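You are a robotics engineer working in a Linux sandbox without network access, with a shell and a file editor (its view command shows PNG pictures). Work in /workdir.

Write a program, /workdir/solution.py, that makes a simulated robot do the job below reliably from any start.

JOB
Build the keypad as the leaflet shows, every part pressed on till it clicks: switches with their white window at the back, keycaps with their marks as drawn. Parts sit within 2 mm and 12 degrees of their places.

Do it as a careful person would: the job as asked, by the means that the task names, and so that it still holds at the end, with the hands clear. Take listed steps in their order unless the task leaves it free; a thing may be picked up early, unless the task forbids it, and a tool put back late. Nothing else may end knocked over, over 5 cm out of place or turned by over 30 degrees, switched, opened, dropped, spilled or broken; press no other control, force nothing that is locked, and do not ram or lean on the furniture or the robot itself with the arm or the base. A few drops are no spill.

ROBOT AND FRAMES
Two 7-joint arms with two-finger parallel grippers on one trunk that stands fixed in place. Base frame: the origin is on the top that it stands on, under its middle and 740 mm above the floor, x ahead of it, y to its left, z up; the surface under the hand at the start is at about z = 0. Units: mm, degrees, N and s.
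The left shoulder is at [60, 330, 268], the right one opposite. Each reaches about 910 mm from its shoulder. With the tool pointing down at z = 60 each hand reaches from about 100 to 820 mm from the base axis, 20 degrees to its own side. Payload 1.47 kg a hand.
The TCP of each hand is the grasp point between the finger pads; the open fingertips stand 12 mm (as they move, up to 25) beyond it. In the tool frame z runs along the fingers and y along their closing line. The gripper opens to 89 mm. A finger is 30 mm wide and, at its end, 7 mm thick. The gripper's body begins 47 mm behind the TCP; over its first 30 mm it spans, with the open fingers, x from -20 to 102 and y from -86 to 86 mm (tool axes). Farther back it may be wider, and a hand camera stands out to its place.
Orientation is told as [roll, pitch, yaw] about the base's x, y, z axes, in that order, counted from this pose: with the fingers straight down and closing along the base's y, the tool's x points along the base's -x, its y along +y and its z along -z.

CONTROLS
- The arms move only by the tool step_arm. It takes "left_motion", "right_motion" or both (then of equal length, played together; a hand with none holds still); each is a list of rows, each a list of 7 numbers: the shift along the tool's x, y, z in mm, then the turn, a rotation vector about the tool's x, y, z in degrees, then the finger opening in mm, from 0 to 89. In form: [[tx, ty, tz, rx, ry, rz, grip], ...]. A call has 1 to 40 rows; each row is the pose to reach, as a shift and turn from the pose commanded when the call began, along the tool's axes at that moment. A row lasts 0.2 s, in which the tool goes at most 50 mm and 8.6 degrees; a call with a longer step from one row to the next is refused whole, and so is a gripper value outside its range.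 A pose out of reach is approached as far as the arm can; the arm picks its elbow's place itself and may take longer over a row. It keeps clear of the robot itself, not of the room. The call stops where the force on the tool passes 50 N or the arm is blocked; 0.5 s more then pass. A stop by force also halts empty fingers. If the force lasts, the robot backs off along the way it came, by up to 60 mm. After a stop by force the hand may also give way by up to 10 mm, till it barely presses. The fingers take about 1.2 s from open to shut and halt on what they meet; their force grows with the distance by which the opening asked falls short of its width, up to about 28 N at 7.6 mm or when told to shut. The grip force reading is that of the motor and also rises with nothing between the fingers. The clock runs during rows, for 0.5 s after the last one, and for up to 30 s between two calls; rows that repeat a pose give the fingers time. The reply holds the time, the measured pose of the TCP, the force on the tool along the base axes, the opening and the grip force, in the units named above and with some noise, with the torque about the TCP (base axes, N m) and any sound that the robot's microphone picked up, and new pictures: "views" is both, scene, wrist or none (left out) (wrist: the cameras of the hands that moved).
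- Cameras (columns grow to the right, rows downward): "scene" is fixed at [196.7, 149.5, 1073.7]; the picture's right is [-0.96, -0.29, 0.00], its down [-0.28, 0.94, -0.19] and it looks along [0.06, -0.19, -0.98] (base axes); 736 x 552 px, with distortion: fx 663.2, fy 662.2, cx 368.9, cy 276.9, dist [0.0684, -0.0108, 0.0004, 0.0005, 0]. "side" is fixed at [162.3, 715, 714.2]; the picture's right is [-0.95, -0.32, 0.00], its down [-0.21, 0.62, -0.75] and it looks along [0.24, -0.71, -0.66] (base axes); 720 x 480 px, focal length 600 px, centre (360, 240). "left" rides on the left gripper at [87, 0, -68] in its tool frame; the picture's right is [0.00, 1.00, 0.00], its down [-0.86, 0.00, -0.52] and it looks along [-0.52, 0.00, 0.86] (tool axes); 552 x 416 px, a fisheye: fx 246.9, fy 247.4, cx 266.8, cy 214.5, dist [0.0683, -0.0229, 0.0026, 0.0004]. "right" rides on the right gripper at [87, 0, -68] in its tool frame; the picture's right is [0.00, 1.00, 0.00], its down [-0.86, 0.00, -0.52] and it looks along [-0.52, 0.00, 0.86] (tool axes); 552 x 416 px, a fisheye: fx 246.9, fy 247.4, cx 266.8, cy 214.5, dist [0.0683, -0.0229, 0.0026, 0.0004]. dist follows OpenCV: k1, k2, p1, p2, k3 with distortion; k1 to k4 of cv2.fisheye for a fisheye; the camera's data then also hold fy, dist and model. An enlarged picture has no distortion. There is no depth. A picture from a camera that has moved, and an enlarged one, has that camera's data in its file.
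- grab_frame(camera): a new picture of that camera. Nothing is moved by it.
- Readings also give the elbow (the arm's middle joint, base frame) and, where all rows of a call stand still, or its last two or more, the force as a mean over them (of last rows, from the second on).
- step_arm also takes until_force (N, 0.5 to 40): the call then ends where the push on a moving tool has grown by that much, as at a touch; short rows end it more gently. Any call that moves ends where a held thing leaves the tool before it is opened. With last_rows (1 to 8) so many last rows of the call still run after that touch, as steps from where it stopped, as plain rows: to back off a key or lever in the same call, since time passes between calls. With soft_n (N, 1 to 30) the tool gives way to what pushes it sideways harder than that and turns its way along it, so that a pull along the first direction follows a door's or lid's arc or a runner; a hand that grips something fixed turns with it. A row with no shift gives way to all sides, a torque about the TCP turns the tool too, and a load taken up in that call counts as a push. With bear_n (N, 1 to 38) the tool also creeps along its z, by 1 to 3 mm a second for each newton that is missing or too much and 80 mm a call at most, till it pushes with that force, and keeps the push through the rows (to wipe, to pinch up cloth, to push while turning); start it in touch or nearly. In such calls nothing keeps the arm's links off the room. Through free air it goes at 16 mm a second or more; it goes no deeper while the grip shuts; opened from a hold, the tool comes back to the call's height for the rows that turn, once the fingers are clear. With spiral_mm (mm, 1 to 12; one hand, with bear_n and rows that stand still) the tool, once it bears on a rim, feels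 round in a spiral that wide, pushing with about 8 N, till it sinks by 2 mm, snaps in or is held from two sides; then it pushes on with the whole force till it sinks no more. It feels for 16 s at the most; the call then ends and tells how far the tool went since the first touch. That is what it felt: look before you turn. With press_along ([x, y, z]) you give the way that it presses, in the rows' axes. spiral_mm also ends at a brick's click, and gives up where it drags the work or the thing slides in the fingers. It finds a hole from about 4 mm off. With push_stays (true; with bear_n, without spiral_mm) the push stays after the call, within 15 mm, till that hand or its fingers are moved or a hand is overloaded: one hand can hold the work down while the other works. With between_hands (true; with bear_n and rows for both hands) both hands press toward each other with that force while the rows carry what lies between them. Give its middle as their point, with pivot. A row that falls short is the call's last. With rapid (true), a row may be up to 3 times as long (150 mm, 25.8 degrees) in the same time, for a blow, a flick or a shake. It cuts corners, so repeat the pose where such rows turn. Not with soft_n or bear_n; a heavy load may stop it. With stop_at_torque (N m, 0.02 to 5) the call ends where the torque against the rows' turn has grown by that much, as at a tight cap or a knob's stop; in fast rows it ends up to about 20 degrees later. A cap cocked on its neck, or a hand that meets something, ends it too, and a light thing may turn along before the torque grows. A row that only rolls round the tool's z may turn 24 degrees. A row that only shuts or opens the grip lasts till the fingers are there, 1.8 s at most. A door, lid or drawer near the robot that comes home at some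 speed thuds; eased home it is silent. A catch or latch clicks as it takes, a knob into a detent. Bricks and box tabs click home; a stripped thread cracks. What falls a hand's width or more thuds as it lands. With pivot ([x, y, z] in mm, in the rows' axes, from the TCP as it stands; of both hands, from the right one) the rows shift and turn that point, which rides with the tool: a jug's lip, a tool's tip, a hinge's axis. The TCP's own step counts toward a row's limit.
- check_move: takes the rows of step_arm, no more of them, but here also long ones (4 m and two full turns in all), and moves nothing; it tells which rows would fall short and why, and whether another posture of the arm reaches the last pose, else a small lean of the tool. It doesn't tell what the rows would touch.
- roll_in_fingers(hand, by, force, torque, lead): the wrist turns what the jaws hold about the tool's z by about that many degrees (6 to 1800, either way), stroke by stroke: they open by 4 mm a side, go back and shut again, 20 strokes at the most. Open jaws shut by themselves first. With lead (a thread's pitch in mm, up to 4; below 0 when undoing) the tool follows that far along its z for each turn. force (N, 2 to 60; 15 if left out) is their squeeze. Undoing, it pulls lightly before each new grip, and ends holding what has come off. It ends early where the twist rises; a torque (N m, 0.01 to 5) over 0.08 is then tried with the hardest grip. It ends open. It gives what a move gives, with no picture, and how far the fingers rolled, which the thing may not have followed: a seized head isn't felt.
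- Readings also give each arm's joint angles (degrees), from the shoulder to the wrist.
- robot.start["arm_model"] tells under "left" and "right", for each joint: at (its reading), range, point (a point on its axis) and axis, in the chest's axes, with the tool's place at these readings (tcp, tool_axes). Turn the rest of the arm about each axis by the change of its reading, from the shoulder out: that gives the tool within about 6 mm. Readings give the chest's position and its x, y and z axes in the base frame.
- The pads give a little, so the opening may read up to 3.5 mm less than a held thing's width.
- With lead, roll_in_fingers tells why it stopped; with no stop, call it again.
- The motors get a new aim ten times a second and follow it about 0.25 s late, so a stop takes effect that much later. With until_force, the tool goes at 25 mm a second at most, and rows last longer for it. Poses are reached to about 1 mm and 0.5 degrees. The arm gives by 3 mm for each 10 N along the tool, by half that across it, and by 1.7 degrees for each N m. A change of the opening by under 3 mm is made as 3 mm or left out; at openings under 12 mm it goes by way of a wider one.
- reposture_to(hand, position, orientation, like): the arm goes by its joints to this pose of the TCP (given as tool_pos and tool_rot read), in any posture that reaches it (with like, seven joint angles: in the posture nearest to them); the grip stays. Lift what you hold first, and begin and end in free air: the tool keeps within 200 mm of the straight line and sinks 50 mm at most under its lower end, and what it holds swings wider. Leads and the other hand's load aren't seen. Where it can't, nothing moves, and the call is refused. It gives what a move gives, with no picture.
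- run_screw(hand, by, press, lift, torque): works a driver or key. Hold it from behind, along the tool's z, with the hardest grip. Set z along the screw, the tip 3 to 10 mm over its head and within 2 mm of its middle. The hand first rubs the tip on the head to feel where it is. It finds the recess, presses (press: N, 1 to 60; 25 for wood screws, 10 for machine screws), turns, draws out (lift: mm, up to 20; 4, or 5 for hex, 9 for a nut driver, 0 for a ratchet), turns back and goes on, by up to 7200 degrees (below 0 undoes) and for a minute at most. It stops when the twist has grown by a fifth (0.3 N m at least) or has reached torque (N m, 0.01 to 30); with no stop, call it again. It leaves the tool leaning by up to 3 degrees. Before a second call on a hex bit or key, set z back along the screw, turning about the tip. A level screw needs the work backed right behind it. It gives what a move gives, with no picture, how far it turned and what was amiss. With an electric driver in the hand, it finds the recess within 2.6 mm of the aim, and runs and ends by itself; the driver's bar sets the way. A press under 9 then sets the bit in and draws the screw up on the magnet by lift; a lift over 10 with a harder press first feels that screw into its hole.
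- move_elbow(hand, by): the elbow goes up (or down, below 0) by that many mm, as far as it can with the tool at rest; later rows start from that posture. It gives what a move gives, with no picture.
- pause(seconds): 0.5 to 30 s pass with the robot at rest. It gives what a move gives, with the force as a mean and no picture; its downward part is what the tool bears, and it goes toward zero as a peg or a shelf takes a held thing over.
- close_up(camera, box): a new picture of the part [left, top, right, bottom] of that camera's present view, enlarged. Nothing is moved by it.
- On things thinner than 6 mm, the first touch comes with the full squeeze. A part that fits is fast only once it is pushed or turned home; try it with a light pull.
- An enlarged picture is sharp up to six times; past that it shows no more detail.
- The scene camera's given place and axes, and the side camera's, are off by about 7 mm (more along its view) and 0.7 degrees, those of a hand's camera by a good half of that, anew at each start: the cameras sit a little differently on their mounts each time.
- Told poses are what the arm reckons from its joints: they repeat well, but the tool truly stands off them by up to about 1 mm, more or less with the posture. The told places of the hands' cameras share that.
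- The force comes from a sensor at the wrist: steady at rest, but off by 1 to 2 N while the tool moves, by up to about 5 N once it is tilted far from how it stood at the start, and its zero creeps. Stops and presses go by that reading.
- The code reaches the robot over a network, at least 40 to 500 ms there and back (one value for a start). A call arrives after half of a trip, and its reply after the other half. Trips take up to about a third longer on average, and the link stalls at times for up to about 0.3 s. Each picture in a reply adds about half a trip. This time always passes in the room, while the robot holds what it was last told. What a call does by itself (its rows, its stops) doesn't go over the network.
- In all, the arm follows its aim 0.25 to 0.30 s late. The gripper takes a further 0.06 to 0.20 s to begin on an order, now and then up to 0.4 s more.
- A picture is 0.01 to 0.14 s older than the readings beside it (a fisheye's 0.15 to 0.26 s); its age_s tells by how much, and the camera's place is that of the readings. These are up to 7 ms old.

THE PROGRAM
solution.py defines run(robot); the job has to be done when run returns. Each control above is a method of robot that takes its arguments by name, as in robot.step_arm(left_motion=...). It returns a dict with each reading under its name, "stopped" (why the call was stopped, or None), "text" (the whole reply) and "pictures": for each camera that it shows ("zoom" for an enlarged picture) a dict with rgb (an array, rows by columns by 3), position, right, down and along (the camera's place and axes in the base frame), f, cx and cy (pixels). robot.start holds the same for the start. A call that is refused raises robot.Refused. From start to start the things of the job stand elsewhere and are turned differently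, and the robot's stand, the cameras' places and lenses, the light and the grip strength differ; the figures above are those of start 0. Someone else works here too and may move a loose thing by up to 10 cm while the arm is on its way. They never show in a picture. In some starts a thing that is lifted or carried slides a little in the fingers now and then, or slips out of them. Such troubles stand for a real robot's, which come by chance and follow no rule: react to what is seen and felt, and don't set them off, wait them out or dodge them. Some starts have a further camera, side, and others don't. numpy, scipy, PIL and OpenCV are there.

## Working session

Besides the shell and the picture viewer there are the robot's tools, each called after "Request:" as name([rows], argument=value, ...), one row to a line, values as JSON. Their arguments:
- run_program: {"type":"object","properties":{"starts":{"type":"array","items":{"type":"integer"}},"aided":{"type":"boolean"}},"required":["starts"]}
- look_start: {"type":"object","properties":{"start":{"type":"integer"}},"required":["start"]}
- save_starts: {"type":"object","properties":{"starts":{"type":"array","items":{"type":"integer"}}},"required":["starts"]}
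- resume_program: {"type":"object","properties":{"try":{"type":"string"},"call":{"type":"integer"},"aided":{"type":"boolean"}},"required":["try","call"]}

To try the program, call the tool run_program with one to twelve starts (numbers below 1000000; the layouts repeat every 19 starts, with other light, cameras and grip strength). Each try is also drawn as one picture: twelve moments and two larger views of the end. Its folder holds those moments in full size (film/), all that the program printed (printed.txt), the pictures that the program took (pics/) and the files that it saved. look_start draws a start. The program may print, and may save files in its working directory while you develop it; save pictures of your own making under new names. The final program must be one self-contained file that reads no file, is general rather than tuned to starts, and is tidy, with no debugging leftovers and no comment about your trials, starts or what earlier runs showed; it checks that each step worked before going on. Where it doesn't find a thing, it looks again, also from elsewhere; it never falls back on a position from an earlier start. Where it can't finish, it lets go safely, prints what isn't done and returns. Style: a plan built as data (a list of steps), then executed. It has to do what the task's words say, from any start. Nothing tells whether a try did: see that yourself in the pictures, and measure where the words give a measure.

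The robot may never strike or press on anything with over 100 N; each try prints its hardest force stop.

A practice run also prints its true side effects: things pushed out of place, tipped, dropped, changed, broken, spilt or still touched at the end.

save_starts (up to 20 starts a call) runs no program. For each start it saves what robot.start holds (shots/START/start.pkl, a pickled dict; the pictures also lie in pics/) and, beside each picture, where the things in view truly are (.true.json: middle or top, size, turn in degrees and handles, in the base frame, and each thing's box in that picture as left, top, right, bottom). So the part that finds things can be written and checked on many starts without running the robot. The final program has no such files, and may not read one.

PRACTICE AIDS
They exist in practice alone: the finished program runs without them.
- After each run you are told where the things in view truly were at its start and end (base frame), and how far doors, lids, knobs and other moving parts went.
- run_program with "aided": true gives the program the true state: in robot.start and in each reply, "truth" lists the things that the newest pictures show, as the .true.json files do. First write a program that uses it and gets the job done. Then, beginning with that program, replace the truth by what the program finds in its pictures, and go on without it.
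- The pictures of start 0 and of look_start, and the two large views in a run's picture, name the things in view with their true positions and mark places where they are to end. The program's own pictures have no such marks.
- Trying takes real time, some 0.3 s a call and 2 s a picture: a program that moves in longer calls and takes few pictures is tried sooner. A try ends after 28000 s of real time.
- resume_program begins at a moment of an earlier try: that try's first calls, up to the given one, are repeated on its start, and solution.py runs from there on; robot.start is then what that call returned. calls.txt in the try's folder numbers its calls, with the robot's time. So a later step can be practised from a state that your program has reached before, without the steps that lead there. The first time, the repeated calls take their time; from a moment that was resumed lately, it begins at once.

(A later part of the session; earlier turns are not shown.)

```bash
cd /workdir; cat src/s1_geometry.py src/s2_shape.py src/s3_models.py
```

```text
import functools
import itertools
import math
import re
from dataclasses import dataclass

import cv2
import numpy as np
from scipy import ndimage, optimize
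from scipy.spatial.transform import Rotation

# ----------------------------------------------------------------------------------------------
# Poses: 4 x 4 matrices, in mm
# ----------------------------------------------------------------------------------------------

X, Y, Z = np.eye(3)
DOWN = np.diag([-1.0, 1.0, -1.0])  # the tool's axes at roll, pitch and yaw 0
HALF_TURN = np.diag([-1.0, -1.0, 1.0, 1.0])  # about z


def unit(v):
    return v / (np.linalg.norm(v, axis=-1, keepdims=True) + 1e-12)


def turn(axis, degrees=1.0):
    """Rotation matrix of the rotation vector axis * degrees."""
    return cv2.Rodrigues(np.radians(degrees) * np.asarray(axis, float))[0]


def turns(axis, degrees):
    """Rotation matrices for many angles about one axis."""
    return Rotation.from_rotvec(np.outer(degrees, axis), degrees=True).as_matrix()


def frames(first, second):
    """Right-handed axes with x along the first direction and y toward the second."""
    third = unit(np.cross(first, second))
    return np.stack([unit(first), np.cross(third, unit(first)), third], -1)


def turn_of(R):
    """Rotation vector of a matrix, in degrees."""
    return Rotation.from_matrix(R).as_rotvec(degrees=True)


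def pose(R=np.eye(3), p=(0, 0, 0)):
    T = np.eye(4)
    T[:3, :3], T[:3, 3] = R, p
    return T


def flat_pose(x, y, z, yaw=0.0):
    return pose(turn(Z, yaw), (x, y, z))


def inv(T):
    return pose(T[:3, :3].T, -T[:3, :3].T @ T[:3, 3])


def apply(T, points):
    return np.asarray(points, float) @ T[:3, :3].T + T[:3, 3]


def shifted(T, by):
    return pose(T[:3, :3], T[:3, 3] + by)


def twisted(T, twist):
    """T shifted by twist[:3] and turned by twist[3:] degrees, along its own axes."""
    return T @ pose(turn(twist[3:]), twist[:3])


def twist_between(A, B):
    D = inv(A) @ B
    return np.r_[D[:3, 3], turn_of(D[:3, :3])]


def apart(A, B):
    """Distance and angle between two poses."""
    cos = (np.trace(A[:3, :3].T @ B[:3, :3]) - 1) / 2
    return np.linalg.norm(A[:3, 3] - B[:3, 3]), math.degrees(math.acos(np.clip(cos, -1, 1)))


def yaw_of(T):
    return math.degrees(math.atan2(T[1, 0], T[0, 0]))


def tilt_of(T):
    return math.degrees(math.acos(np.clip(T[2, 2], -1, 1)))
from s1_geometry import *

# ----------------------------------------------------------------------------------------------
# Shapes: convex solids and flat prints on them
# ----------------------------------------------------------------------------------------------


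def rect(w, d, z, r=0.0, at=(0, 0), steps=4):
    """Outline of a rectangle at height z, its corners rounded by r."""
    points = []
    for k, (sx, sy) in enumerate([(1, 1), (-1, 1), (-1, -1), (1, -1)]):
        for a in np.radians(90 * k + np.linspace(0, 90, steps if r else 1)):
            points.append([at[0] + sx * (w / 2 - r) + r * math.cos(a),
                           at[1] + sy * (d / 2 - r) + r * math.sin(a), z])
    return np.array(points)


def circle(r, z, at=(0, 0), n=16, phase=0.0):
    a = np.radians(phase + np.arange(n) * 360 / n)
    return np.c_[at[0] + r * np.cos(a), at[1] + r * np.sin(a), np.full(n, z)]


def outline(z, *points):
    return np.c_[np.array(points, float), np.full(len(points), z)]


def face_normal(polygon):
    centred = polygon - polygon.mean(0)
    return unit(np.cross(centred, np.roll(centred, -1, 0)).sum(0))


class Solid:
    """A convex body through a stack of outlines, from the bottom up."""

    def __init__(self, colour, *rings):
        self.colour, self.rings = colour, np.array(rings)
        n = self.rings.shape[1]
        self.faces = [np.array([low[i], low[(i + 1) % n], high[(i + 1) % n], high[i]])
                      for low, high in zip(rings, rings[1:]) for i in range(n)]
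        self.faces += [rings[0][::-1], rings[-1]]
        self.normals = np.array([face_normal(f) for f in self.faces])
        self.offsets = np.array([f[0] @ m for f, m in zip(self.faces, self.normals)])
        self.corners = self.rings.reshape(-1, 3)

    def edges(self):
        """Each edge's ends and the normals of the two faces that meet there."""
        k, n = self.rings.shape[:2]
        side = self.normals[:-2].reshape(k - 1, n, 3)
        for j, i in itertools.product(range(k), range(n)):
            below = side[j - 1, i] if j else self.normals[-2]
            above = side[j, i] if j < k - 1 else self.normals[-1]
            yield self.rings[j, i], self.rings[j, (i + 1) % n], below, above
            if j < k - 1:
                yield self.rings[j, i], self.rings[j + 1, i], side[j, i - 1], side[j, i]

    def crossing(self, points, rays, skin=0.0):
        """How far along each ray the body begins and ends; it begins after its end where the ray misses."""
        rate = rays @ self.normals.T
        rate[np.abs(rate) < 1e-9] = 1e-9
        t = (self.offsets - skin - points @ self.normals.T) / rate
        return np.where(rate < 0, t, -np.inf).max(-1), np.where(rate > 0, t, np.inf).min(-1)


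def block(colour, w, d, z0, z1, r=0.0, at=(0, 0)):
    return Solid(colour, rect(w, d, z0, r, at), rect(w, d, z1, r, at))


class Print:
    """A flat patch on a face; sign is +1 where it is lighter than the face and -1 where darker."""

    def __init__(self, colour, polygon, sign=0):
        self.colour, self.polygon, self.sign = colour, polygon, sign
        self.normal = face_normal(polygon)

    def edges(self):
        for a, b in zip(self.polygon, np.roll(self.polygon, -1, 0)):
            yield a, b, self.normal, self.normal


class Shape:
    """A thing's looks, sampled along its edges. Details are small solids that hide nothing."""

    def __init__(self, solids, prints=(), details=(), spacing=0.8):
        self.solids, self.prints, self.details = list(solids), list(prints), list(details)
        self.corners = np.vstack([s.corners for s in self.solids + self.details])
        self.centre = (self.corners.min(0) + self.corners.max(0)) / 2
        self.radius = np.linalg.norm(self.corners - self.centre, axis=1).max()
        rows = []
        for item in self.solids + self.details + self.prints:
            printed = isinstance(item, Print)
            weight = min(1.0, 3 / len(self.details)) if item in self.details else 1.0
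            for a, b, n1, n2 in item.edges():
                length = np.linalg.norm(b - a)
                count = max(1, round(length / spacing))
                crease = printed or n1 @ n2 < 0.8
                for t in (np.arange(count) + 0.5) / count:
                    rows.append(np.r_[a + t * (b - a), (b - a) / length, n1, n2, weight * length / count,
                                      crease, item.sign if printed else 0])
        rows = np.array(rows)
        self.points, self.along, self.normal1, self.normal2 = np.hsplit(rows[:, :12], 4)
        self.length, self.crease, self.sign = rows[:, 12], rows[:, 13] > 0, rows[:, 14]

    def spots(self):
        """Points strewn evenly over the surface, one to a square mm, with their normals and colours."""
        corners, normals, colours = [], [], []
        for solid in self.solids + self.details:
            for face, normal in zip(solid.faces, solid.normals):
                corners += [face[[0, k, k + 1]] for k in range(1, len(face) - 1)]
                normals += [normal] * (len(face) - 2)
                colours += [solid.colour] * (len(face) - 2)
        a, b, c = np.moveaxis(corners, 1, 0)
        areas = np.cumsum(np.linalg.norm(np.cross(b - a, c - a), axis=1) / 2)
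        count = np.arange(int(areas[-1]))
        which = np.searchsorted(areas, count)
        u, v = np.sqrt(count * 0.7548777 % 1)[:, None], (count * 0.5698403 % 1)[:, None]
        points = (1 - u) * a[which] + u * ((1 - v) * b[which] + v * c[which])
        normals, colours = np.array(normals)[which], np.array(colours, "U8")[which]
        for item in self.prints:
            inside = [cv2.pointPolygonTest(np.float32(item.polygon[:, :2]), p, False) > 0 for p in points[:, :2].tolist()]
            colours[inside & (np.abs(points[:, 2] - item.polygon[0, 2]) < 0.5) & (normals @ item.normal > 0.9)] = item.colour
        return points, normals, colours

    def spots_seen_from(self, eye, every=1):
        """Indices of the spots that show from there, and how squarely each faces it."""
        points, normals, _ = self.spots
        facing = (unit(eye - points) * normals).sum(1)
        index = np.flatnonzero(facing > 0.1)[::every]
        index = index[~self.hides(points[index], eye)]
        return index, facing[index]

    def hides(self, points, eye):
        """Which points are hidden from the eye, all in the shape's own frame."""
        hidden = np.zeros(len(points), bool)
        rays = unit(eye - points)
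        for solid in self.solids:
            begins, ends = solid.crossing(points, rays, 0.06)
            hidden |= ends > np.maximum(begins, 0)
        return hidden

    def edges_seen_from(self, eye):
        """Indices of the edge samples that show from there: outlines and sharp creases."""
        rays = unit(eye - self.points)
        front1, front2 = (rays * self.normal1).sum(1), (rays * self.normal2).sum(1)
        showing = ((front1 > 0) != (front2 > 0)) | (self.crease & (np.minimum(front1, front2) > 0.15))
        index = np.flatnonzero(showing & (np.abs((rays * self.along).sum(1)) < 0.95))
        return index[~self.hides(self.points[index], eye)]
from s2_shape import *

# ----------------------------------------------------------------------------------------------
# The kit. Each part's frame is level with the case's once it is fitted: x right, y back, z up.
# ----------------------------------------------------------------------------------------------

MAT_TOP = 8.0
PLATE_TOP = MAT_TOP + 22.0
KEY_PLACES = [(-32 + 19.05 * column, y) for y in (2.0, -40.9) for column in (-1, 0, 1)]
SHAFT_PLACES = [(24.0, -34.0), (54.0, -34.0)]


def case_shape():
    solids = [block("steel", 149.3, 127.2, -20.1, 0, 5.9)]
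    prints = [Print("black", rect(14.5, 14.5, 0, at=at), -1) for at in KEY_PLACES]
    prints += [Print("black", circle(2.4, 0.35, (68 * a, 57 * b), 12), -1) for a in (-1, 1) for b in (-1, 1)]
    for length, at in (33.0, (40, 22.38)), (33.0, (40, 37.62)), (12.7, (-32, 49)):
        solids.append(block("black", length, 4.75, 0, 8.65, at=at))
    for at in (-49, 39), (-15, 39):
        solids.append(Solid("white", circle(2, 0, at, 10), circle(2, 11.2, at, 10)))
    for at in SHAFT_PLACES:
        solids.append(Solid("steel", circle(3.03, 0, at), circle(3.03, 12.1, at), circle(2.17, 13.1, at)))
        solids.append(Solid("steel", circle(6, 0, at, 6, 30), circle(6, 2.3, at, 6, 30)))
    return Shape(solids, prints, spacing=1.5)


def switch_shape():
    solids = [Solid("pale", rect(11.6, 11.6, -5, 0.85), rect(13.6, 13.6, -3.5, 0.85), rect(13.6, 13.6, 0, 0.85)),
              block("black", 15.6, 15.6, 0, 1, 0.9),
              Solid("black", rect(14.64, 14.64, 1, 0.95), rect(13.8, 13.8, 6, 0.95), rect(12.8, 12.8, 6.6, 0.65)),
              Solid("pale", circle(1.22, -8, n=12), circle(1.94, -7, n=12), circle(1.94, -5, n=12)),
              block("red", 4.05, 1.28, 6.6, 10.3), block("red", 1.28, 4.05, 6.6, 10.3)]
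    prints = [Print("red", rect(6.9, 5.1, 6.8)), Print("white", rect(8.1, 2.5, 6.7, at=(0, 4.8)), 1)]
    pins = [block("gold", 1.27, 0.48, -8, -5, at=at) for at in ((3.8, -2.5), (-2.5, -5))]
    return Shape(solids, prints, pins)


def controller_shape():
    chip = circle(5, 1.6, (-3, 0), 4)
    solids = [block("purple", 32.8, 17.8, 0, 1.6), block("steel", 6.8, 8.6, 1.6, 4.5, 1, (14, 0)),
              Solid("black", chip, chip + Z), block("steel", 3.1, 5, 1.6, 2.55, at=(-12, 0))]
    solids += [block("black", 30.4, 2.52, -2.3, 0, at=(0, y)) for y in (-7.62, 7.62)]
    pins = [block("gold", 0.7, 0.7, -8, -2.3, at=((k - 5.5) * 2.54, y)) for y in (-7.62, 7.62) for k in range(12)]
    return Shape(solids, details=pins)


def display_shape():
    solids = [block("blue", 39.9, 15.9, 0, 1.6), block("black", 33.85, 10.8, 1.6, 5, at=(0, -2.5)),
              block("black", 10.1, 2.5, -2.35, 0, at=(0, 5.05))]
    pins = [block("gold", 0.72, 0.72, -8, -2.35, at=((k - 1.5) * 2.54, 5.05)) for k in range(4)]
    return Shape(solids, details=pins)


def knob_shape():
    body = Solid("gold", *[circle(r, z, n=24) for r, z in ((10, 0), (10, 14.9), (9, 16))])
    return Shape([body], [Print("gold", circle(3.15, 0)[::-1])])


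def cap_shape(colour, ink, marks):
    body = Solid(colour, rect(18.1, 18.1, 0, 0.9), rect(15.9, 15.9, 9.6, 1.8), rect(14.8, 14.8, 10, 2))
    socket = Print(colour, rect(5.4, 5.4, 0)[::-1])
    return Shape([body], [socket] + [Print(ink, mark + Z * 0.25, 1 if ink == "white" else -1) for mark in marks])


def power_mark():
    arc = np.radians(np.linspace(127, 413, 15))
    ring = [(r * math.cos(a), r * math.sin(a) - 0.3) for r, way in ((4.55, arc), (3.2, arc[::-1])) for a in way]
    return [outline(10, *ring), rect(1.4, 5.1, 10, at=(0, 2.45))]


CASE = case_shape()
MAT = Shape([block("mat", 300, 640, -MAT_TOP, 0, 12)], [Print("yellow", rect(17, 100, 0, at=(-138, 0)))], spacing=5)
HOLDER = Shape([block("white", 112, 144, -10, 0)], spacing=2,
               prints=[Print("black", rect(14.3, 14.3, 0, at=(x, y)), -1) for x in (-35, 35) for y in (-50, 0, 50)])
FOAM = Shape([block("black", 50, 144, -7, 0), block("black", 5, 30, 0, 2.5, at=(-4, -39.5))], spacing=2)
FIXTURES = {MAT: MAT_TOP, HOLDER: MAT_TOP + 10, FOAM: MAT_TOP + 7}  # with the heights of their tops
SHAPES = {
    "switch": switch_shape(),
    "controller": controller_shape(),
    "display": display_shape(),
    "knob": knob_shape(),
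    "red cap": cap_shape("red", "white", power_mark()),
    "white cap": cap_shape("white", "black", [outline(10, (0, 3.65), (-4.3, -3.4), (4.3, -3.4))]),
    "blue cap": cap_shape("blue", "white", [rect(7.8, 1.7, 10, at=(0, y)) for y in (-2.83, 0, 2.83)]),
    "yellow cap": cap_shape("yellow", "black", [outline(
        10, (-4.85, 0), (-0.25, -4.1), (-0.25, -1.5), (4.55, -1.5), (4.55, 1.5), (-0.25, 1.5), (-0.25, 4.1))]),
    "grey cap": cap_shape("grey", "white", [outline(10, (0, -3.65), (4.3, 3.4), (-4.3, 3.4))]),
    "green cap": cap_shape("green", "white", [outline(
        10, (-4.7, -0.8), (-1.5, -4), (-0.5, -4), (5, 2.9), (3.75, 3.9), (-1, -2.1), (-3.6, 0.35))]),
}


def fingertip(opening):
    """How far the fingertips stand beyond the TCP."""
    return np.interp(opening, [0, 12, 20, 30, 40, 60, 89], [24.5, 25.3, 25.4, 25.2, 24.2, 21.4, 12.4])


def finger_solids(opening):
    """Pad, plate and back of each finger, in the tool frame."""
    tip, solids = fingertip(opening), []
    for side, (width, r, inner, outer, short) in itertools.product((-1, 1), (
            (29.0, 2.8, 0, 1.97, 1.38), (31.7, 4.3, 1.97, 6.85, 0), (16.8, 0, 6.85, 13.5, 12.3))):
        ring = rect(width, 60, 0, r, (0, tip - short - 30))[:, [0, 2, 1]]
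        faces = sorted(side * (opening / 2 + np.array([inner, outer])), reverse=True)
        solids.append(Solid("black", *[ring + Y * y for y in faces]))
    return solids


def hand_shape(opening):
    """What of its own hand a camera sees. Only the fingers' ends count as edges."""
    knuckles = [block("black", 34, 45, -50, fingertip(opening) - 40, at=(0, s * (opening / 2 + 22))) for s in (-1, 1)]
    shape = Shape(finger_solids(opening), spacing=1.2)
    shape.length[shape.points[:, 2] < fingertip(opening) - 30] = 0
    shape.solids += knuckles + [block("white", 50, 108, -100, -46)]
    return shape
```

```bash
cd /workdir; cat src/s4_view.py src/s5_find.py
```

```text
from s2_shape import *

# ----------------------------------------------------------------------------------------------
# Pictures, and fitting a shape's edges to them
# ----------------------------------------------------------------------------------------------


# Each colour as seen against the mat: the logs of red/green, blue/green and brightness, and its
# spread in saturation, hue and brightness.
COLOURS = {
    "mat": (0.0, -0.01, 0.0, 0.045, 0.025, 0.18), "table": (-0.37, 0.02, -0.42, 0.05, 0.045, 0.25),
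    "cloth": (0.44, -0.49, -0.55, 0.15, 0.06, 0.35), "white": (-0.06, 0.13, 0.35, 0.07, 0.04, 0.27),
    "pale": (-0.03, 0.07, 0.0, 0.09, 0.04, 0.4), "steel": (-0.07, 0.18, 0.05, 0.08, 0.04, 0.4),
    "grey": (-0.05, 0.12, -0.28, 0.07, 0.035, 0.3), "black": (-0.03, 0.12, -0.95, 0.1, 0.05, 0.35),
    "red": (0.9, -0.01, -0.5, 0.24, 0.09, 0.35), "blue": (-0.44, 0.66, -0.3, 0.15, 0.06, 0.35),
    "green": (-0.8, -0.4, -0.53, 0.14, 0.1, 0.35), "yellow": (0.1, -1.2, -0.08, 0.27, 0.06, 0.35),
    "gold": (0.17, -0.62, -0.36, 0.18, 0.05, 0.4), "purple": (0.27, 0.72, -0.27, 0.26, 0.08, 0.3),
}
HUES = list(COLOURS)


def tones(image):
    image = image + 0.07
    return np.log(np.stack([image[..., 0] / image[..., 1], image[..., 2] / image[..., 1], image.mean(-1)], -1))


def likeness(image):
    """How like each of the colours a balanced picture's pixels are; the likeliest gets 1."""
    table = np.array(list(COLOURS.values()), np.float32)
    outward = unit(table[:, :2] - np.float32([-0.1, 0.27]))
    u, v, w = np.moveaxis(tones(image)[..., None, :] - table[:, :3], -1, 0)
    far = (((u * outward[:, 0] + v * outward[:, 1]) / table[:, 3]) ** 2
           + ((v * outward[:, 0] - u * outward[:, 1]) / table[:, 4]) ** 2 + (w / table[:, 5]) ** 2)
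    likely = (1 + far / 5) ** -4 / table[:, 3:].prod(1)
    return np.sqrt(likely / likely.max(-1, keepdims=True))


class View:
    """An enlarged picture of a hand's camera. The lens tells where that camera sits on the tool."""

    def __init__(self, picture, tool, lens, blockers=()):
        self.rgb, self.f = picture["rgb"], picture["f"]
        self.middle = np.array([picture["cx"], picture["cy"]]) - 0.5
        self.tool, self.lens = tool, lens
        self.blockers = list(blockers)  # (shape, pose) of what may stand in the way
        self.floor = 0.12 * np.percentile(self.rgb[::4, ::4], 90) + 4
        self.blurred = {}

    @property
    def camera(self):
        return self.tool @ self.lens.mount

    def pixels(self, points):
        q = apply(inv(self.camera), points)
        return q[..., :2] / np.maximum(q[..., 2:], 1.0) * self.f + self.middle

    def rays(self, pixels):
        flat = (np.asarray(pixels, float) - self.middle) / self.f
        return np.concatenate([flat, np.ones_like(flat[..., :1])], -1) @ self.camera[:3, :3].T

    def on_level(self, pixels, z):
        """Where the rays through these pixels meet the level z."""
        rays, eye = self.rays(pixels), self.camera[:3, 3]
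        return eye + rays * ((z - eye[2]) / np.minimum(rays[..., 2:], -1e-3))

    def inside(self, pixels, margin=0):
        size = np.array(self.rgb.shape[1::-1]) - 1
        return ((pixels >= margin) & (pixels <= size - margin)).all(-1)

    def clear(self, points):
        """Which of these points no blocker hides."""
        free = np.ones(len(points), bool)
        for shape, T in self.blockers:
            back = inv(T)
            free &= ~shape.hides(apply(back, points), apply(back, self.camera[:3, 3]))
        return free

    def light(self):
        """The colour that the mat has, or would have, in this picture."""
        u, v, w = tones(self.smoothed(1.5)[0][::6, ::6] / self.lens.mat_colour).reshape(-1, 3).T
        levels = np.r_[w[(np.hypot(u, v) < 0.06) & (w > -0.7)], w[np.hypot(u + 0.38, v - 0.02) < 0.1] + 0.42]
        return np.float32(self.lens.mat_colour * (math.exp(np.median(levels)) if len(levels) > 300 else 1.0))

    def smoothed(self, blur):
        """The picture blurred by about that many pixels."""
        blur = round(max(1.0, blur) * 2) / 2
        if blur not in self.blurred:
            self.blurred[blur] = cv2.GaussianBlur(self.rgb.astype(np.float32), (0, 0), blur)
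        return self.blurred[blur], blur


def sample(image, pixels):
    pixels = pixels.astype(np.float32)
    return cv2.remap(image, pixels[..., 0], pixels[..., 1], cv2.INTER_LINEAR, borderMode=cv2.BORDER_REPLICATE)


def edges_showing(view, shape, T):
    index = shape.edges_seen_from(apply(inv(T), view.camera[:3, 3]))
    index = index[view.inside(view.pixels(apply(T, shape.points[index])), 6)]
    return index[view.clear(apply(T, shape.points[index]))]


def match_edges(view, shape, T, index, reach):
    """Looks for an edge of the picture within about reach mm of each edge sample.

    Gives, in the camera's frame, the normal of the plane through each edge found, its strength
    from 0 to 1 and how far off the sample it lies (mm)."""
    if not len(index):
        return np.zeros((0, 3)), np.zeros(0), np.zeros(0)
    local = inv(view.camera) @ T
    q, along = apply(local, shape.points[index]), shape.along[index] @ local[:3, :3].T
    flat = q[:, :2] / q[:, 2:]
    tangent = unit(along[:, :2] - flat * along[:, 2:])
    normal = np.c_[tangent[:, 1], -tangent[:, 0]]
    scale = view.f / np.median(q[:, 2])
    image, blur = view.smoothed(max(0.12, reach / 5) * scale)
    step = 0.7 * blur
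    count = math.ceil(max(2.2 * reach * scale / step, 2)) + 2
    offsets = np.arange(-count, count + 1) * step
    line = (flat * view.f + view.middle)[:, None] + offsets[:, None] * normal[:, None]
    aside = 1.5 * blur * tangent[:, None]
    profile = (sample(image, line - aside) + sample(image, line) + sample(image, line + aside)) / 3
    change = profile[:, 2:] - profile[:, :-2]
    slope = np.sqrt((change ** 2).mean(2))
    slope[change.sum(2) * shape.sign[index, None] < 0] = 0
    left, mid, right = slope[:, :-2], slope[:, 1:-1], slope[:, 2:]
    contrast = mid / (profile[:, 2:-2].mean(2) + view.floor)
    strength = np.where((mid >= left) & (mid > right), contrast ** 2 / (contrast ** 2 + 0.035 ** 2), 0)
    offsets = offsets[2:-2]
    best = (strength * contrast ** 0.3 * np.exp(-0.5 * (offsets / (reach * scale)) ** 2)).argmax(1)
    pick = np.arange(len(index)), best
    bend = np.minimum(left[pick] - 2 * mid[pick] + right[pick], -1e-9)
    found = offsets[best] + step * np.clip(0.5 * (left[pick] - right[pick]) / bend, -0.5, 0.5)
    planes = unit(np.c_[normal, -(flat * normal).sum(1) - found / view.f])
    return planes, strength[pick], (planes * q).sum(1)


def edge_equations(view, shape, T, index, reach):
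    """Weighted misfits of the edges, and how they change with a twist of the thing and of the camera."""
    planes, strength, off = match_edges(view, shape, T, index, reach)
    weight = np.sqrt(strength * shape.length[index]) / (1 + (off / (0.8 * reach)) ** 2)
    local = inv(view.camera) @ T
    points, own = shape.points[index], planes @ local[:3, :3]
    by_thing = np.c_[own, np.radians(np.cross(points, own))]
    by_camera = -np.c_[planes, np.radians(np.cross(apply(local, points), planes))]
    return weight * off, weight[:, None] * by_thing, weight[:, None] * by_camera


def fit_pose(views, shape, T, reaches=(1.2, 0.9, 0.6, 0.4, 0.3, 0.2, 0.2), prior=None, spread=None):
    """Moves the shape until its edges lie on those of the views.

    With a prior, each of the six coordinates is also drawn toward it, as firmly as spread says."""
    for k, reach in enumerate(reaches):
        if k % 3 == 0:
            showing = [edges_showing(view, shape, T) for view in views]
        normal, pull = np.diag([0.5, 0.5, 0.5, 0.01, 0.01, 0.01]), np.zeros(6)
        for view, index in zip(views, showing):
            off, by_thing, _ = edge_equations(view, shape, T, index, reach)
            normal, pull = normal + by_thing.T @ by_thing, pull - by_thing.T @ off
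        if prior is not None:
            firmness = (0.4 / np.asarray(spread, float)) ** 2
            normal, pull = normal + np.diag(firmness), pull + firmness * twist_between(T, prior)
        T = twisted(T, np.linalg.solve(normal, pull))
    return T


def edge_support(views, shape, T, reach=0.3):
    """The share of the shape's visible edge length that the views bear out."""
    found = expected = 0.0
    for view in views:
        index = edges_showing(view, shape, T)
        _, strength, off = match_edges(view, shape, T, index, reach)
        found += (shape.length[index] * strength * np.exp(-0.5 * (off / reach) ** 2)).sum()
        expected += shape.length[index].sum()
    return found / (expected + 10)
from s3_models import *
from s4_view import *

# ----------------------------------------------------------------------------------------------
# Finding large flat things
# ----------------------------------------------------------------------------------------------


class Chart:
    """A grid over the bench; its rows run along x and its columns along y."""

    def __init__(self, x, y, cell):
        self.corner, self.cell = np.array([x[0], y[0]], float), cell
        self.xy = np.stack(np.meshgrid(np.arange(*x, cell), np.arange(*y, cell), indexing="ij"), -1)

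    def picture(self, view, z):
        """The view laid flat on the level z, and where it shows that level."""
        points = np.dstack([self.xy, np.full(self.xy.shape[:2], z)])
        pixels = view.pixels(points)
        showing = view.inside(pixels, 2)
        few = points[::4, ::4]
        hidden = ~view.clear(few.reshape(-1, 3)).reshape(few.shape[:2])
        hidden = ndimage.binary_dilation(hidden, np.ones((3, 3)), 2).repeat(4, 0).repeat(4, 1)
        scale = view.f / abs(view.camera[2, 3] - z)
        image = sample(view.smoothed(0.4 * self.cell * scale)[0], pixels)
        return image, showing & ~hidden[:showing.shape[0], :showing.shape[1]]


def edge_field(image, floor, keen=0.06):
    """Each pixel's edge strength from 0 to 1, times the cosine and sine of twice its gradient's direction."""
    across, down = cv2.Sobel(image, cv2.CV_32F, 1, 0) / 8, cv2.Sobel(image, cv2.CV_32F, 0, 1) / 8
    power = (across ** 2 + down ** 2).mean(2)
    field = np.dstack([(across ** 2 - down ** 2).mean(2), 2 * (across * down).mean(2)])
    return field / (power + (keen * (image.mean(2) + floor)) ** 2)[..., None]


def search_level(views, shape, z, chart, yaws=range(0, 360, 4)):
    """The level pose at height z in which the shape's top outlines best lie on the views' edges."""
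    total, count = 0.0, 0.3
    for view in views:
        image, showing = chart.picture(view, z)
        showing = ndimage.binary_erosion(showing, iterations=2)[..., None]
        total, count = total + edge_field(image, view.floor) * showing, count + showing
    field = cv2.GaussianBlur(np.float32(total / count), (0, 0), 0.8)
    index = shape.edges_seen_from(Z * 1e4)
    index = index[np.abs(shape.points[index, 2]) < 10]
    half = math.ceil(np.linalg.norm(shape.points[index, :2], axis=1).max() / chart.cell) + 1
    field, best = np.pad(field, ((half, half), (half, half), (0, 0))), (-np.inf, None)
    for yaw in yaws:
        points, along = shape.points[index] @ turn(Z, yaw).T, shape.along[index] @ turn(Z, yaw).T
        twice = 2 * np.arctan2(along[:, 1], -along[:, 0])
        stencil = np.zeros((2 * half + 1, 2 * half + 1, 2), np.float32)
        np.add.at(stencil, tuple(np.rint(points[:, :2] / chart.cell + half).astype(int).T),
                  np.c_[np.cos(twice), np.sin(twice)] * shape.length[index, None])
        scores = cv2.matchTemplate(field, stencil, cv2.TM_CCORR)
        if scores.max() > best[0]:
            best = scores.max(), flat_pose(*chart.xy.reshape(-1, 2)[scores.argmax()], z, yaw)
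    return best[1]


WIDE = (4.0, 3.0, 2.5, 2.0, 1.5, 1.0, 0.8, 0.6, 0.5, 0.4, 0.3)  # reaches for fitting from a rough pose


def chart_round(T, half, cell):
    return Chart(*[(v - half, v + half) for v in T[:2, 3]], cell)


def best_fit(views, shape, starts, reaches, spread):
    """The best supported of the fits from several starting poses, and its support."""
    fits = [fit_pose(views, shape, T, reaches, T, spread) for T in starts]
    supports = [edge_support(views, shape, T, 0.4) for T in fits]
    return fits[int(np.argmax(supports))], max(supports)


def calibrate(lens, finger_view, views, case):
    """Puts the lens where the open fingers and all these views of the case agree.

    Gives the case's pose and the misfit left, in mm."""
    tool, (hand, _) = finger_view.tool, finger_view.blockers[0]
    starts = [tool @ pose(p=p) for p in itertools.product((-6, 0, 6), repeat=3)]
    T, _ = best_fit([finger_view], hand, starts, WIDE[:7], (9, 9, 9, 0.1, 0.1, 0.1))
    T, support = best_fit([finger_view], hand, [T], WIDE[5:], (9, 9, 9, 0.2, 0.2, 0.5))
    if support < 0.5:
        return case, math.inf
    tips = np.array([(12, y, 8) for y in (-48, 48)])
    tips_seen = apply(inv(finger_view.camera) @ T, tips)
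    lens.mount[:3, 3] += (tips - apply(lens.mount, tips_seen)).mean(0)
    marks, seen = np.vstack([rect(140, 120, 0), rect(40, 40, 60)]), []
    for view in views:
        T = search_level([view], CASE, PLATE_TOP, chart_round(case, 125, 1.5), yaw_of(case) + np.arange(-6, 7, 2))
        T = fit_pose([view], CASE, T, WIDE[2:7], T, (9, 9, 1, 0.05, 0.05, 3))
        T = fit_pose([view], CASE, T, WIDE[6:])
        if edge_support([view], CASE, T, 0.5) > 0.6:
            seen.append((view.tool, apply(inv(view.camera) @ T, marks)))
    if len(seen) < 3:
        return case, math.inf

    def misfits(twists):
        mount, wanted = twisted(lens.mount, twists[:6]), apply(twisted(case, twists[6:]), marks)
        return np.r_[np.ravel([apply(tool @ mount, points) - wanted for tool, points in seen]),
                     8 * (apply(mount, tips_seen) - tips).ravel()]

    result = optimize.least_squares(misfits, np.zeros(12), loss="soft_l1", f_scale=0.5)
    lens.mount = twisted(lens.mount, result.x[:6])
    return twisted(case, result.x[6:]), float(np.sqrt(np.mean(result.fun ** 2)))


def mat_colour(views, case):
    """The colour of the mat round the case, as a camera shows it."""
    ring, seen = apply(case, rect(185, 165, MAT_TOP - PLATE_TOP, 70, steps=12)), []
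    for view in views:
        pixels = view.pixels(ring)
        seen += list(sample(view.smoothed(2)[0], pixels[None])[0][view.inside(pixels, 3) & view.clear(ring)] + 1)
    seen = np.array(seen)
    return np.median(seen / seen[:, 1:2], 0) * np.median(seen[:, 1])


# ----------------------------------------------------------------------------------------------
# Recognising a small part, however it lies
# ----------------------------------------------------------------------------------------------

CELL, SLACK, STAGE = 1.25, 8, 30  # mm to a pixel of the search; pixels searched and kept each way
FINE = (1.2, 0.9, 0.7, 0.5, 0.3, 0.2)  # reaches for fitting a part
KEY_COLOUR = {"switch": "black", "controller": "purple", "display": "blue", "knob": "gold",
              **{kind: kind.split()[0] for kind in SHAPES if kind.endswith("cap")}}


def sphere(count):
    """Directions spread evenly, the first straight up."""
    z, angle = np.linspace(1, -1, count), np.arange(count) * math.pi * (3 - math.sqrt(5))
    return np.c_[np.sqrt(1 - z ** 2) * np.cos(angle), np.sqrt(1 - z ** 2) * np.sin(angle), z]


SIDES = sphere(160)
ATTITUDES = (turns(Z, np.arange(0, 360, 15.0))[:, None]
             @ np.swapaxes(frames(sphere(240), X + 0.01 * Y), 1, 2)[:, [1, 2, 0]]).reshape(-1, 3, 3)


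def spread_over(index, weights, count):
    """So many of the indices, each as often as its weight says."""
    total = np.cumsum(weights)
    return index[np.searchsorted(total, (np.arange(count) + 0.5) / count * total[-1])]


@functools.lru_cache(maxsize=None)
def aspects(kind):
    """For each of SIDES: edge points and their directions, surface spots and their colours, and the area seen."""
    shape, rows = SHAPES[kind], []
    for side in SIDES:
        edges = shape.edges_seen_from(side * 1e4)
        edges = spread_over(edges, shape.length[edges], 48)
        spots, facing = shape.spots_seen_from(side * 1e4, 3)
        spots = spread_over(spots, facing, 40)
        rows.append((shape.points[edges] - shape.centre, shape.along[edges], shape.spots[0][spots] - shape.centre,
                     [HUES.index(colour) for colour in shape.spots[2][spots]], facing.sum()))
    return [np.array(column) for column in zip(*rows)]


class Stage:
    """What a view shows round a point, seen squarely: maps of 8 edge directions and of all colours."""

    def __init__(self, view, point):
        self.axes = frames(view.camera[:3, 3] - point, view.camera[:3, 0])
        grid = np.moveaxis(np.mgrid[-2 * STAGE:2 * STAGE + 1, -2 * STAGE:2 * STAGE + 1], 0, -1) * CELL / 2
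        pixels = view.pixels(point + grid @ self.axes[:, 1:].T)
        image = sample(view.smoothed(0.3 * np.linalg.norm(pixels[1, 0] - pixels[0, 0]) / CELL * 2)[0], pixels)
        field, twice = edge_field(image, view.floor, 0.035), np.arange(8) * math.pi / 4
        edges = np.maximum(field @ np.float32([np.cos(twice), np.sin(twice)]), 0) ** 2
        edges = cv2.GaussianBlur(cv2.dilate(edges, np.ones((3, 3))), (0, 0), 1.2)
        self.colours = likeness(image / view.light)
        self.near = np.linalg.norm(grid, axis=-1) < 18
        maps = np.dstack([edges, cv2.blur(self.colours, (3, 3))]) * view.inside(pixels)[..., None]
        self.maps = np.moveaxis(np.uint8(255 * maps[::2, ::2]), -1, 0)

    def area_of(self, colour):
        return (self.colours[self.near, HUES.index(colour)] > 0.6).sum() * (CELL / 2) ** 2

    def scores(self, kind, attitudes):
        """For each attitude, how well the part fits at each shift across the view."""
        edges, along, spots, colours, area = aspects(kind)
        own = np.swapaxes(attitudes, 1, 2) @ self.axes
        side, flat = (own[:, :, 0] @ SIDES.T).argmax(1), own[:, :, 1:]
        tangent = along[side] @ flat
        direction = np.rint(np.arctan2(tangent[..., 1], -tangent[..., 0]) * -8 / math.pi).astype(int) % 8
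        windows = np.lib.stride_tricks.sliding_window_view(self.maps, (2 * SLACK + 1,) * 2, (1, 2))
        means = []
        for points, layers in (edges[side], -direction % 8), (spots[side], 8 + colours[side]):
            at = np.clip(np.rint(points @ flat / CELL).astype(int) + STAGE - SLACK, 0, 2 * (STAGE - SLACK))
            total = np.zeros((len(attitudes), 2 * SLACK + 1, 2 * SLACK + 1), np.uint16)
            for k in range(points.shape[1]):
                total += windows[layers[:, k], at[:, k, 0], at[:, k, 1]]
            means.append(total / np.float32(255 * points.shape[1]))
        return means[0] + (means[1] - 0.3) * np.float32(area[side] / area.max())[:, None, None] ** 0.5


def rough_poses(stages, point, kind, count):
    """The best few poses of a part near that point, with their scores."""
    scores = [stage.scores(kind, ATTITUDES) for stage in stages]
    good = np.argsort(-sum(s.max((1, 2)) for s in scores))[:500]
    shifts = np.mgrid[-7:8, -7:8, -7:8].reshape(3, -1).T * 1.4
    total = 0.0
    for stage, score in zip(stages, scores):
        at = np.rint(shifts @ stage.axes[:, 1:] / CELL).astype(int) + SLACK
        total = total + np.pad(score[good], ((0, 0), (1, 1), (1, 1)))[(slice(None), *np.clip(at + 1, 0, 2 * SLACK + 2).T)]
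    found, shape = [], SHAPES[kind]
    for k in np.argsort(-total.max(1)):
        R = ATTITUDES[good[k]]
        T = pose(R, point + shifts[total[k].argmax()] - R @ shape.centre)
        if all(min(apart(T @ S, other)[1] for S in symmetries(kind)) > 22 for _, other in found):
            found.append((total[k].max() / len(stages), T))
            if len(found) == count:
                break
    return found


def symmetries(kind):
    """Turns that leave a part's body as it is, though not its marks."""
    step = {"knob": 15, "controller": 180, "display": 180}.get(kind, 90)
    return [pose(turn(Z, angle)) for angle in range(0, 360, step)]


def colour_support(views, shape, T):
    """How much of the shape's visible surface has the colour that it should have."""
    found = expected = 0.0
    for view in views:
        index, facing = shape.spots_seen_from(apply(inv(T), view.camera[:3, 3]))
        points = apply(T, shape.spots[0][index])
        facing = facing * view.inside(view.pixels(points)) * view.clear(points)
        like = likeness(sample(view.smoothed(1.5)[0], view.pixels(points)[None])[0] / view.light)
        found += facing @ like[np.arange(len(index)), [HUES.index(colour) for colour in shape.spots[2][index]]]
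        expected += facing.sum()
    return found / (expected + 5)


def merit(views, kind, T):
    return 0.7 * edge_support(views, SHAPES[kind], T) + 0.3 * colour_support(views, SHAPES[kind], T)


def polished(views, kind, T, rounds=2):
    """The best fit near that pose, also trying from a little way off, with its merit."""
    shape = SHAPES[kind]
    middle = pose(p=shape.centre)
    best = max(((merit(views, kind, T), T) for T in (T, fit_pose(views, shape, T, FINE))), key=lambda fit: fit[0])
    for _ in range(rounds):
        before, T = best
        for nudge in np.vstack([np.diag([2, 2, 2, 9, 9, 6]), -np.diag([2, 2, 2, 9, 9, 6])]):
            tried = fit_pose(views, shape, twisted(T @ middle, nudge) @ inv(middle), FINE)
            if apart(tried, best[1])[0] + apart(tried, best[1])[1] / 5 > 0.4:
                best = max(best, (merit(views, kind, tried), tried), key=lambda fit: fit[0])
        if best[0] < before + 0.01:
            break
    return best


def right_way_round(views, kind, T):
    """Of the poses that the body allows, the one in which the marks fit best, and by how much."""
    others = [pose(turn(X, 180), 2 * SHAPES[kind].centre)] if kind == "knob" else symmetries(kind)[1:]
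    choices = [fit_pose(views, SHAPES[kind], T @ S, FINE[3:]) for S in [pose(), *others]]
    merits = np.array([merit(views, kind, T) + 0.02 * T[2, 2] for T in choices])
    return choices[merits.argmax()], np.diff(np.sort(merits))[-1]


def recognise(views, point, kinds=tuple(SHAPES)):
    """Which part lies at about that point, and how: its merit, kind and pose."""
    best = 0.0, None, None
    for _ in range(2):
        stages = [Stage(view, point) for view in views]
        likely = [kind for kind in kinds if np.mean([stage.area_of(KEY_COLOUR[kind]) for stage in stages]) > 45]
        rough = [(score, kind, T) for kind in likely for score, T in rough_poses(stages, point, kind, 6)]
        rough = sorted(rough, key=lambda fit: -fit[0])[:9]
        fits = [(kind, fit_pose(views, SHAPES[kind], T, (1.5, 1.2, 0.9, 0.7, 0.5, 0.3))) for _, kind, T in rough]
        fits = [(kind, right_way_round(views, kind, T)[0])
                for kind, T in sorted(fits, key=lambda fit: -merit(views, *fit))[:3]]
        if not fits:
            break
        kind, T = max(fits, key=lambda fit: merit(views, *fit))
        T = right_way_round(views, kind, polished(views, kind, T)[1])[0]
        best = max(best, (merit(views, kind, T), kind, T), key=lambda fit: fit[0])
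        point, before = apply(T, SHAPES[kind].centre), point
        if np.abs(point - before).max() < 7:
            break
    return best
```

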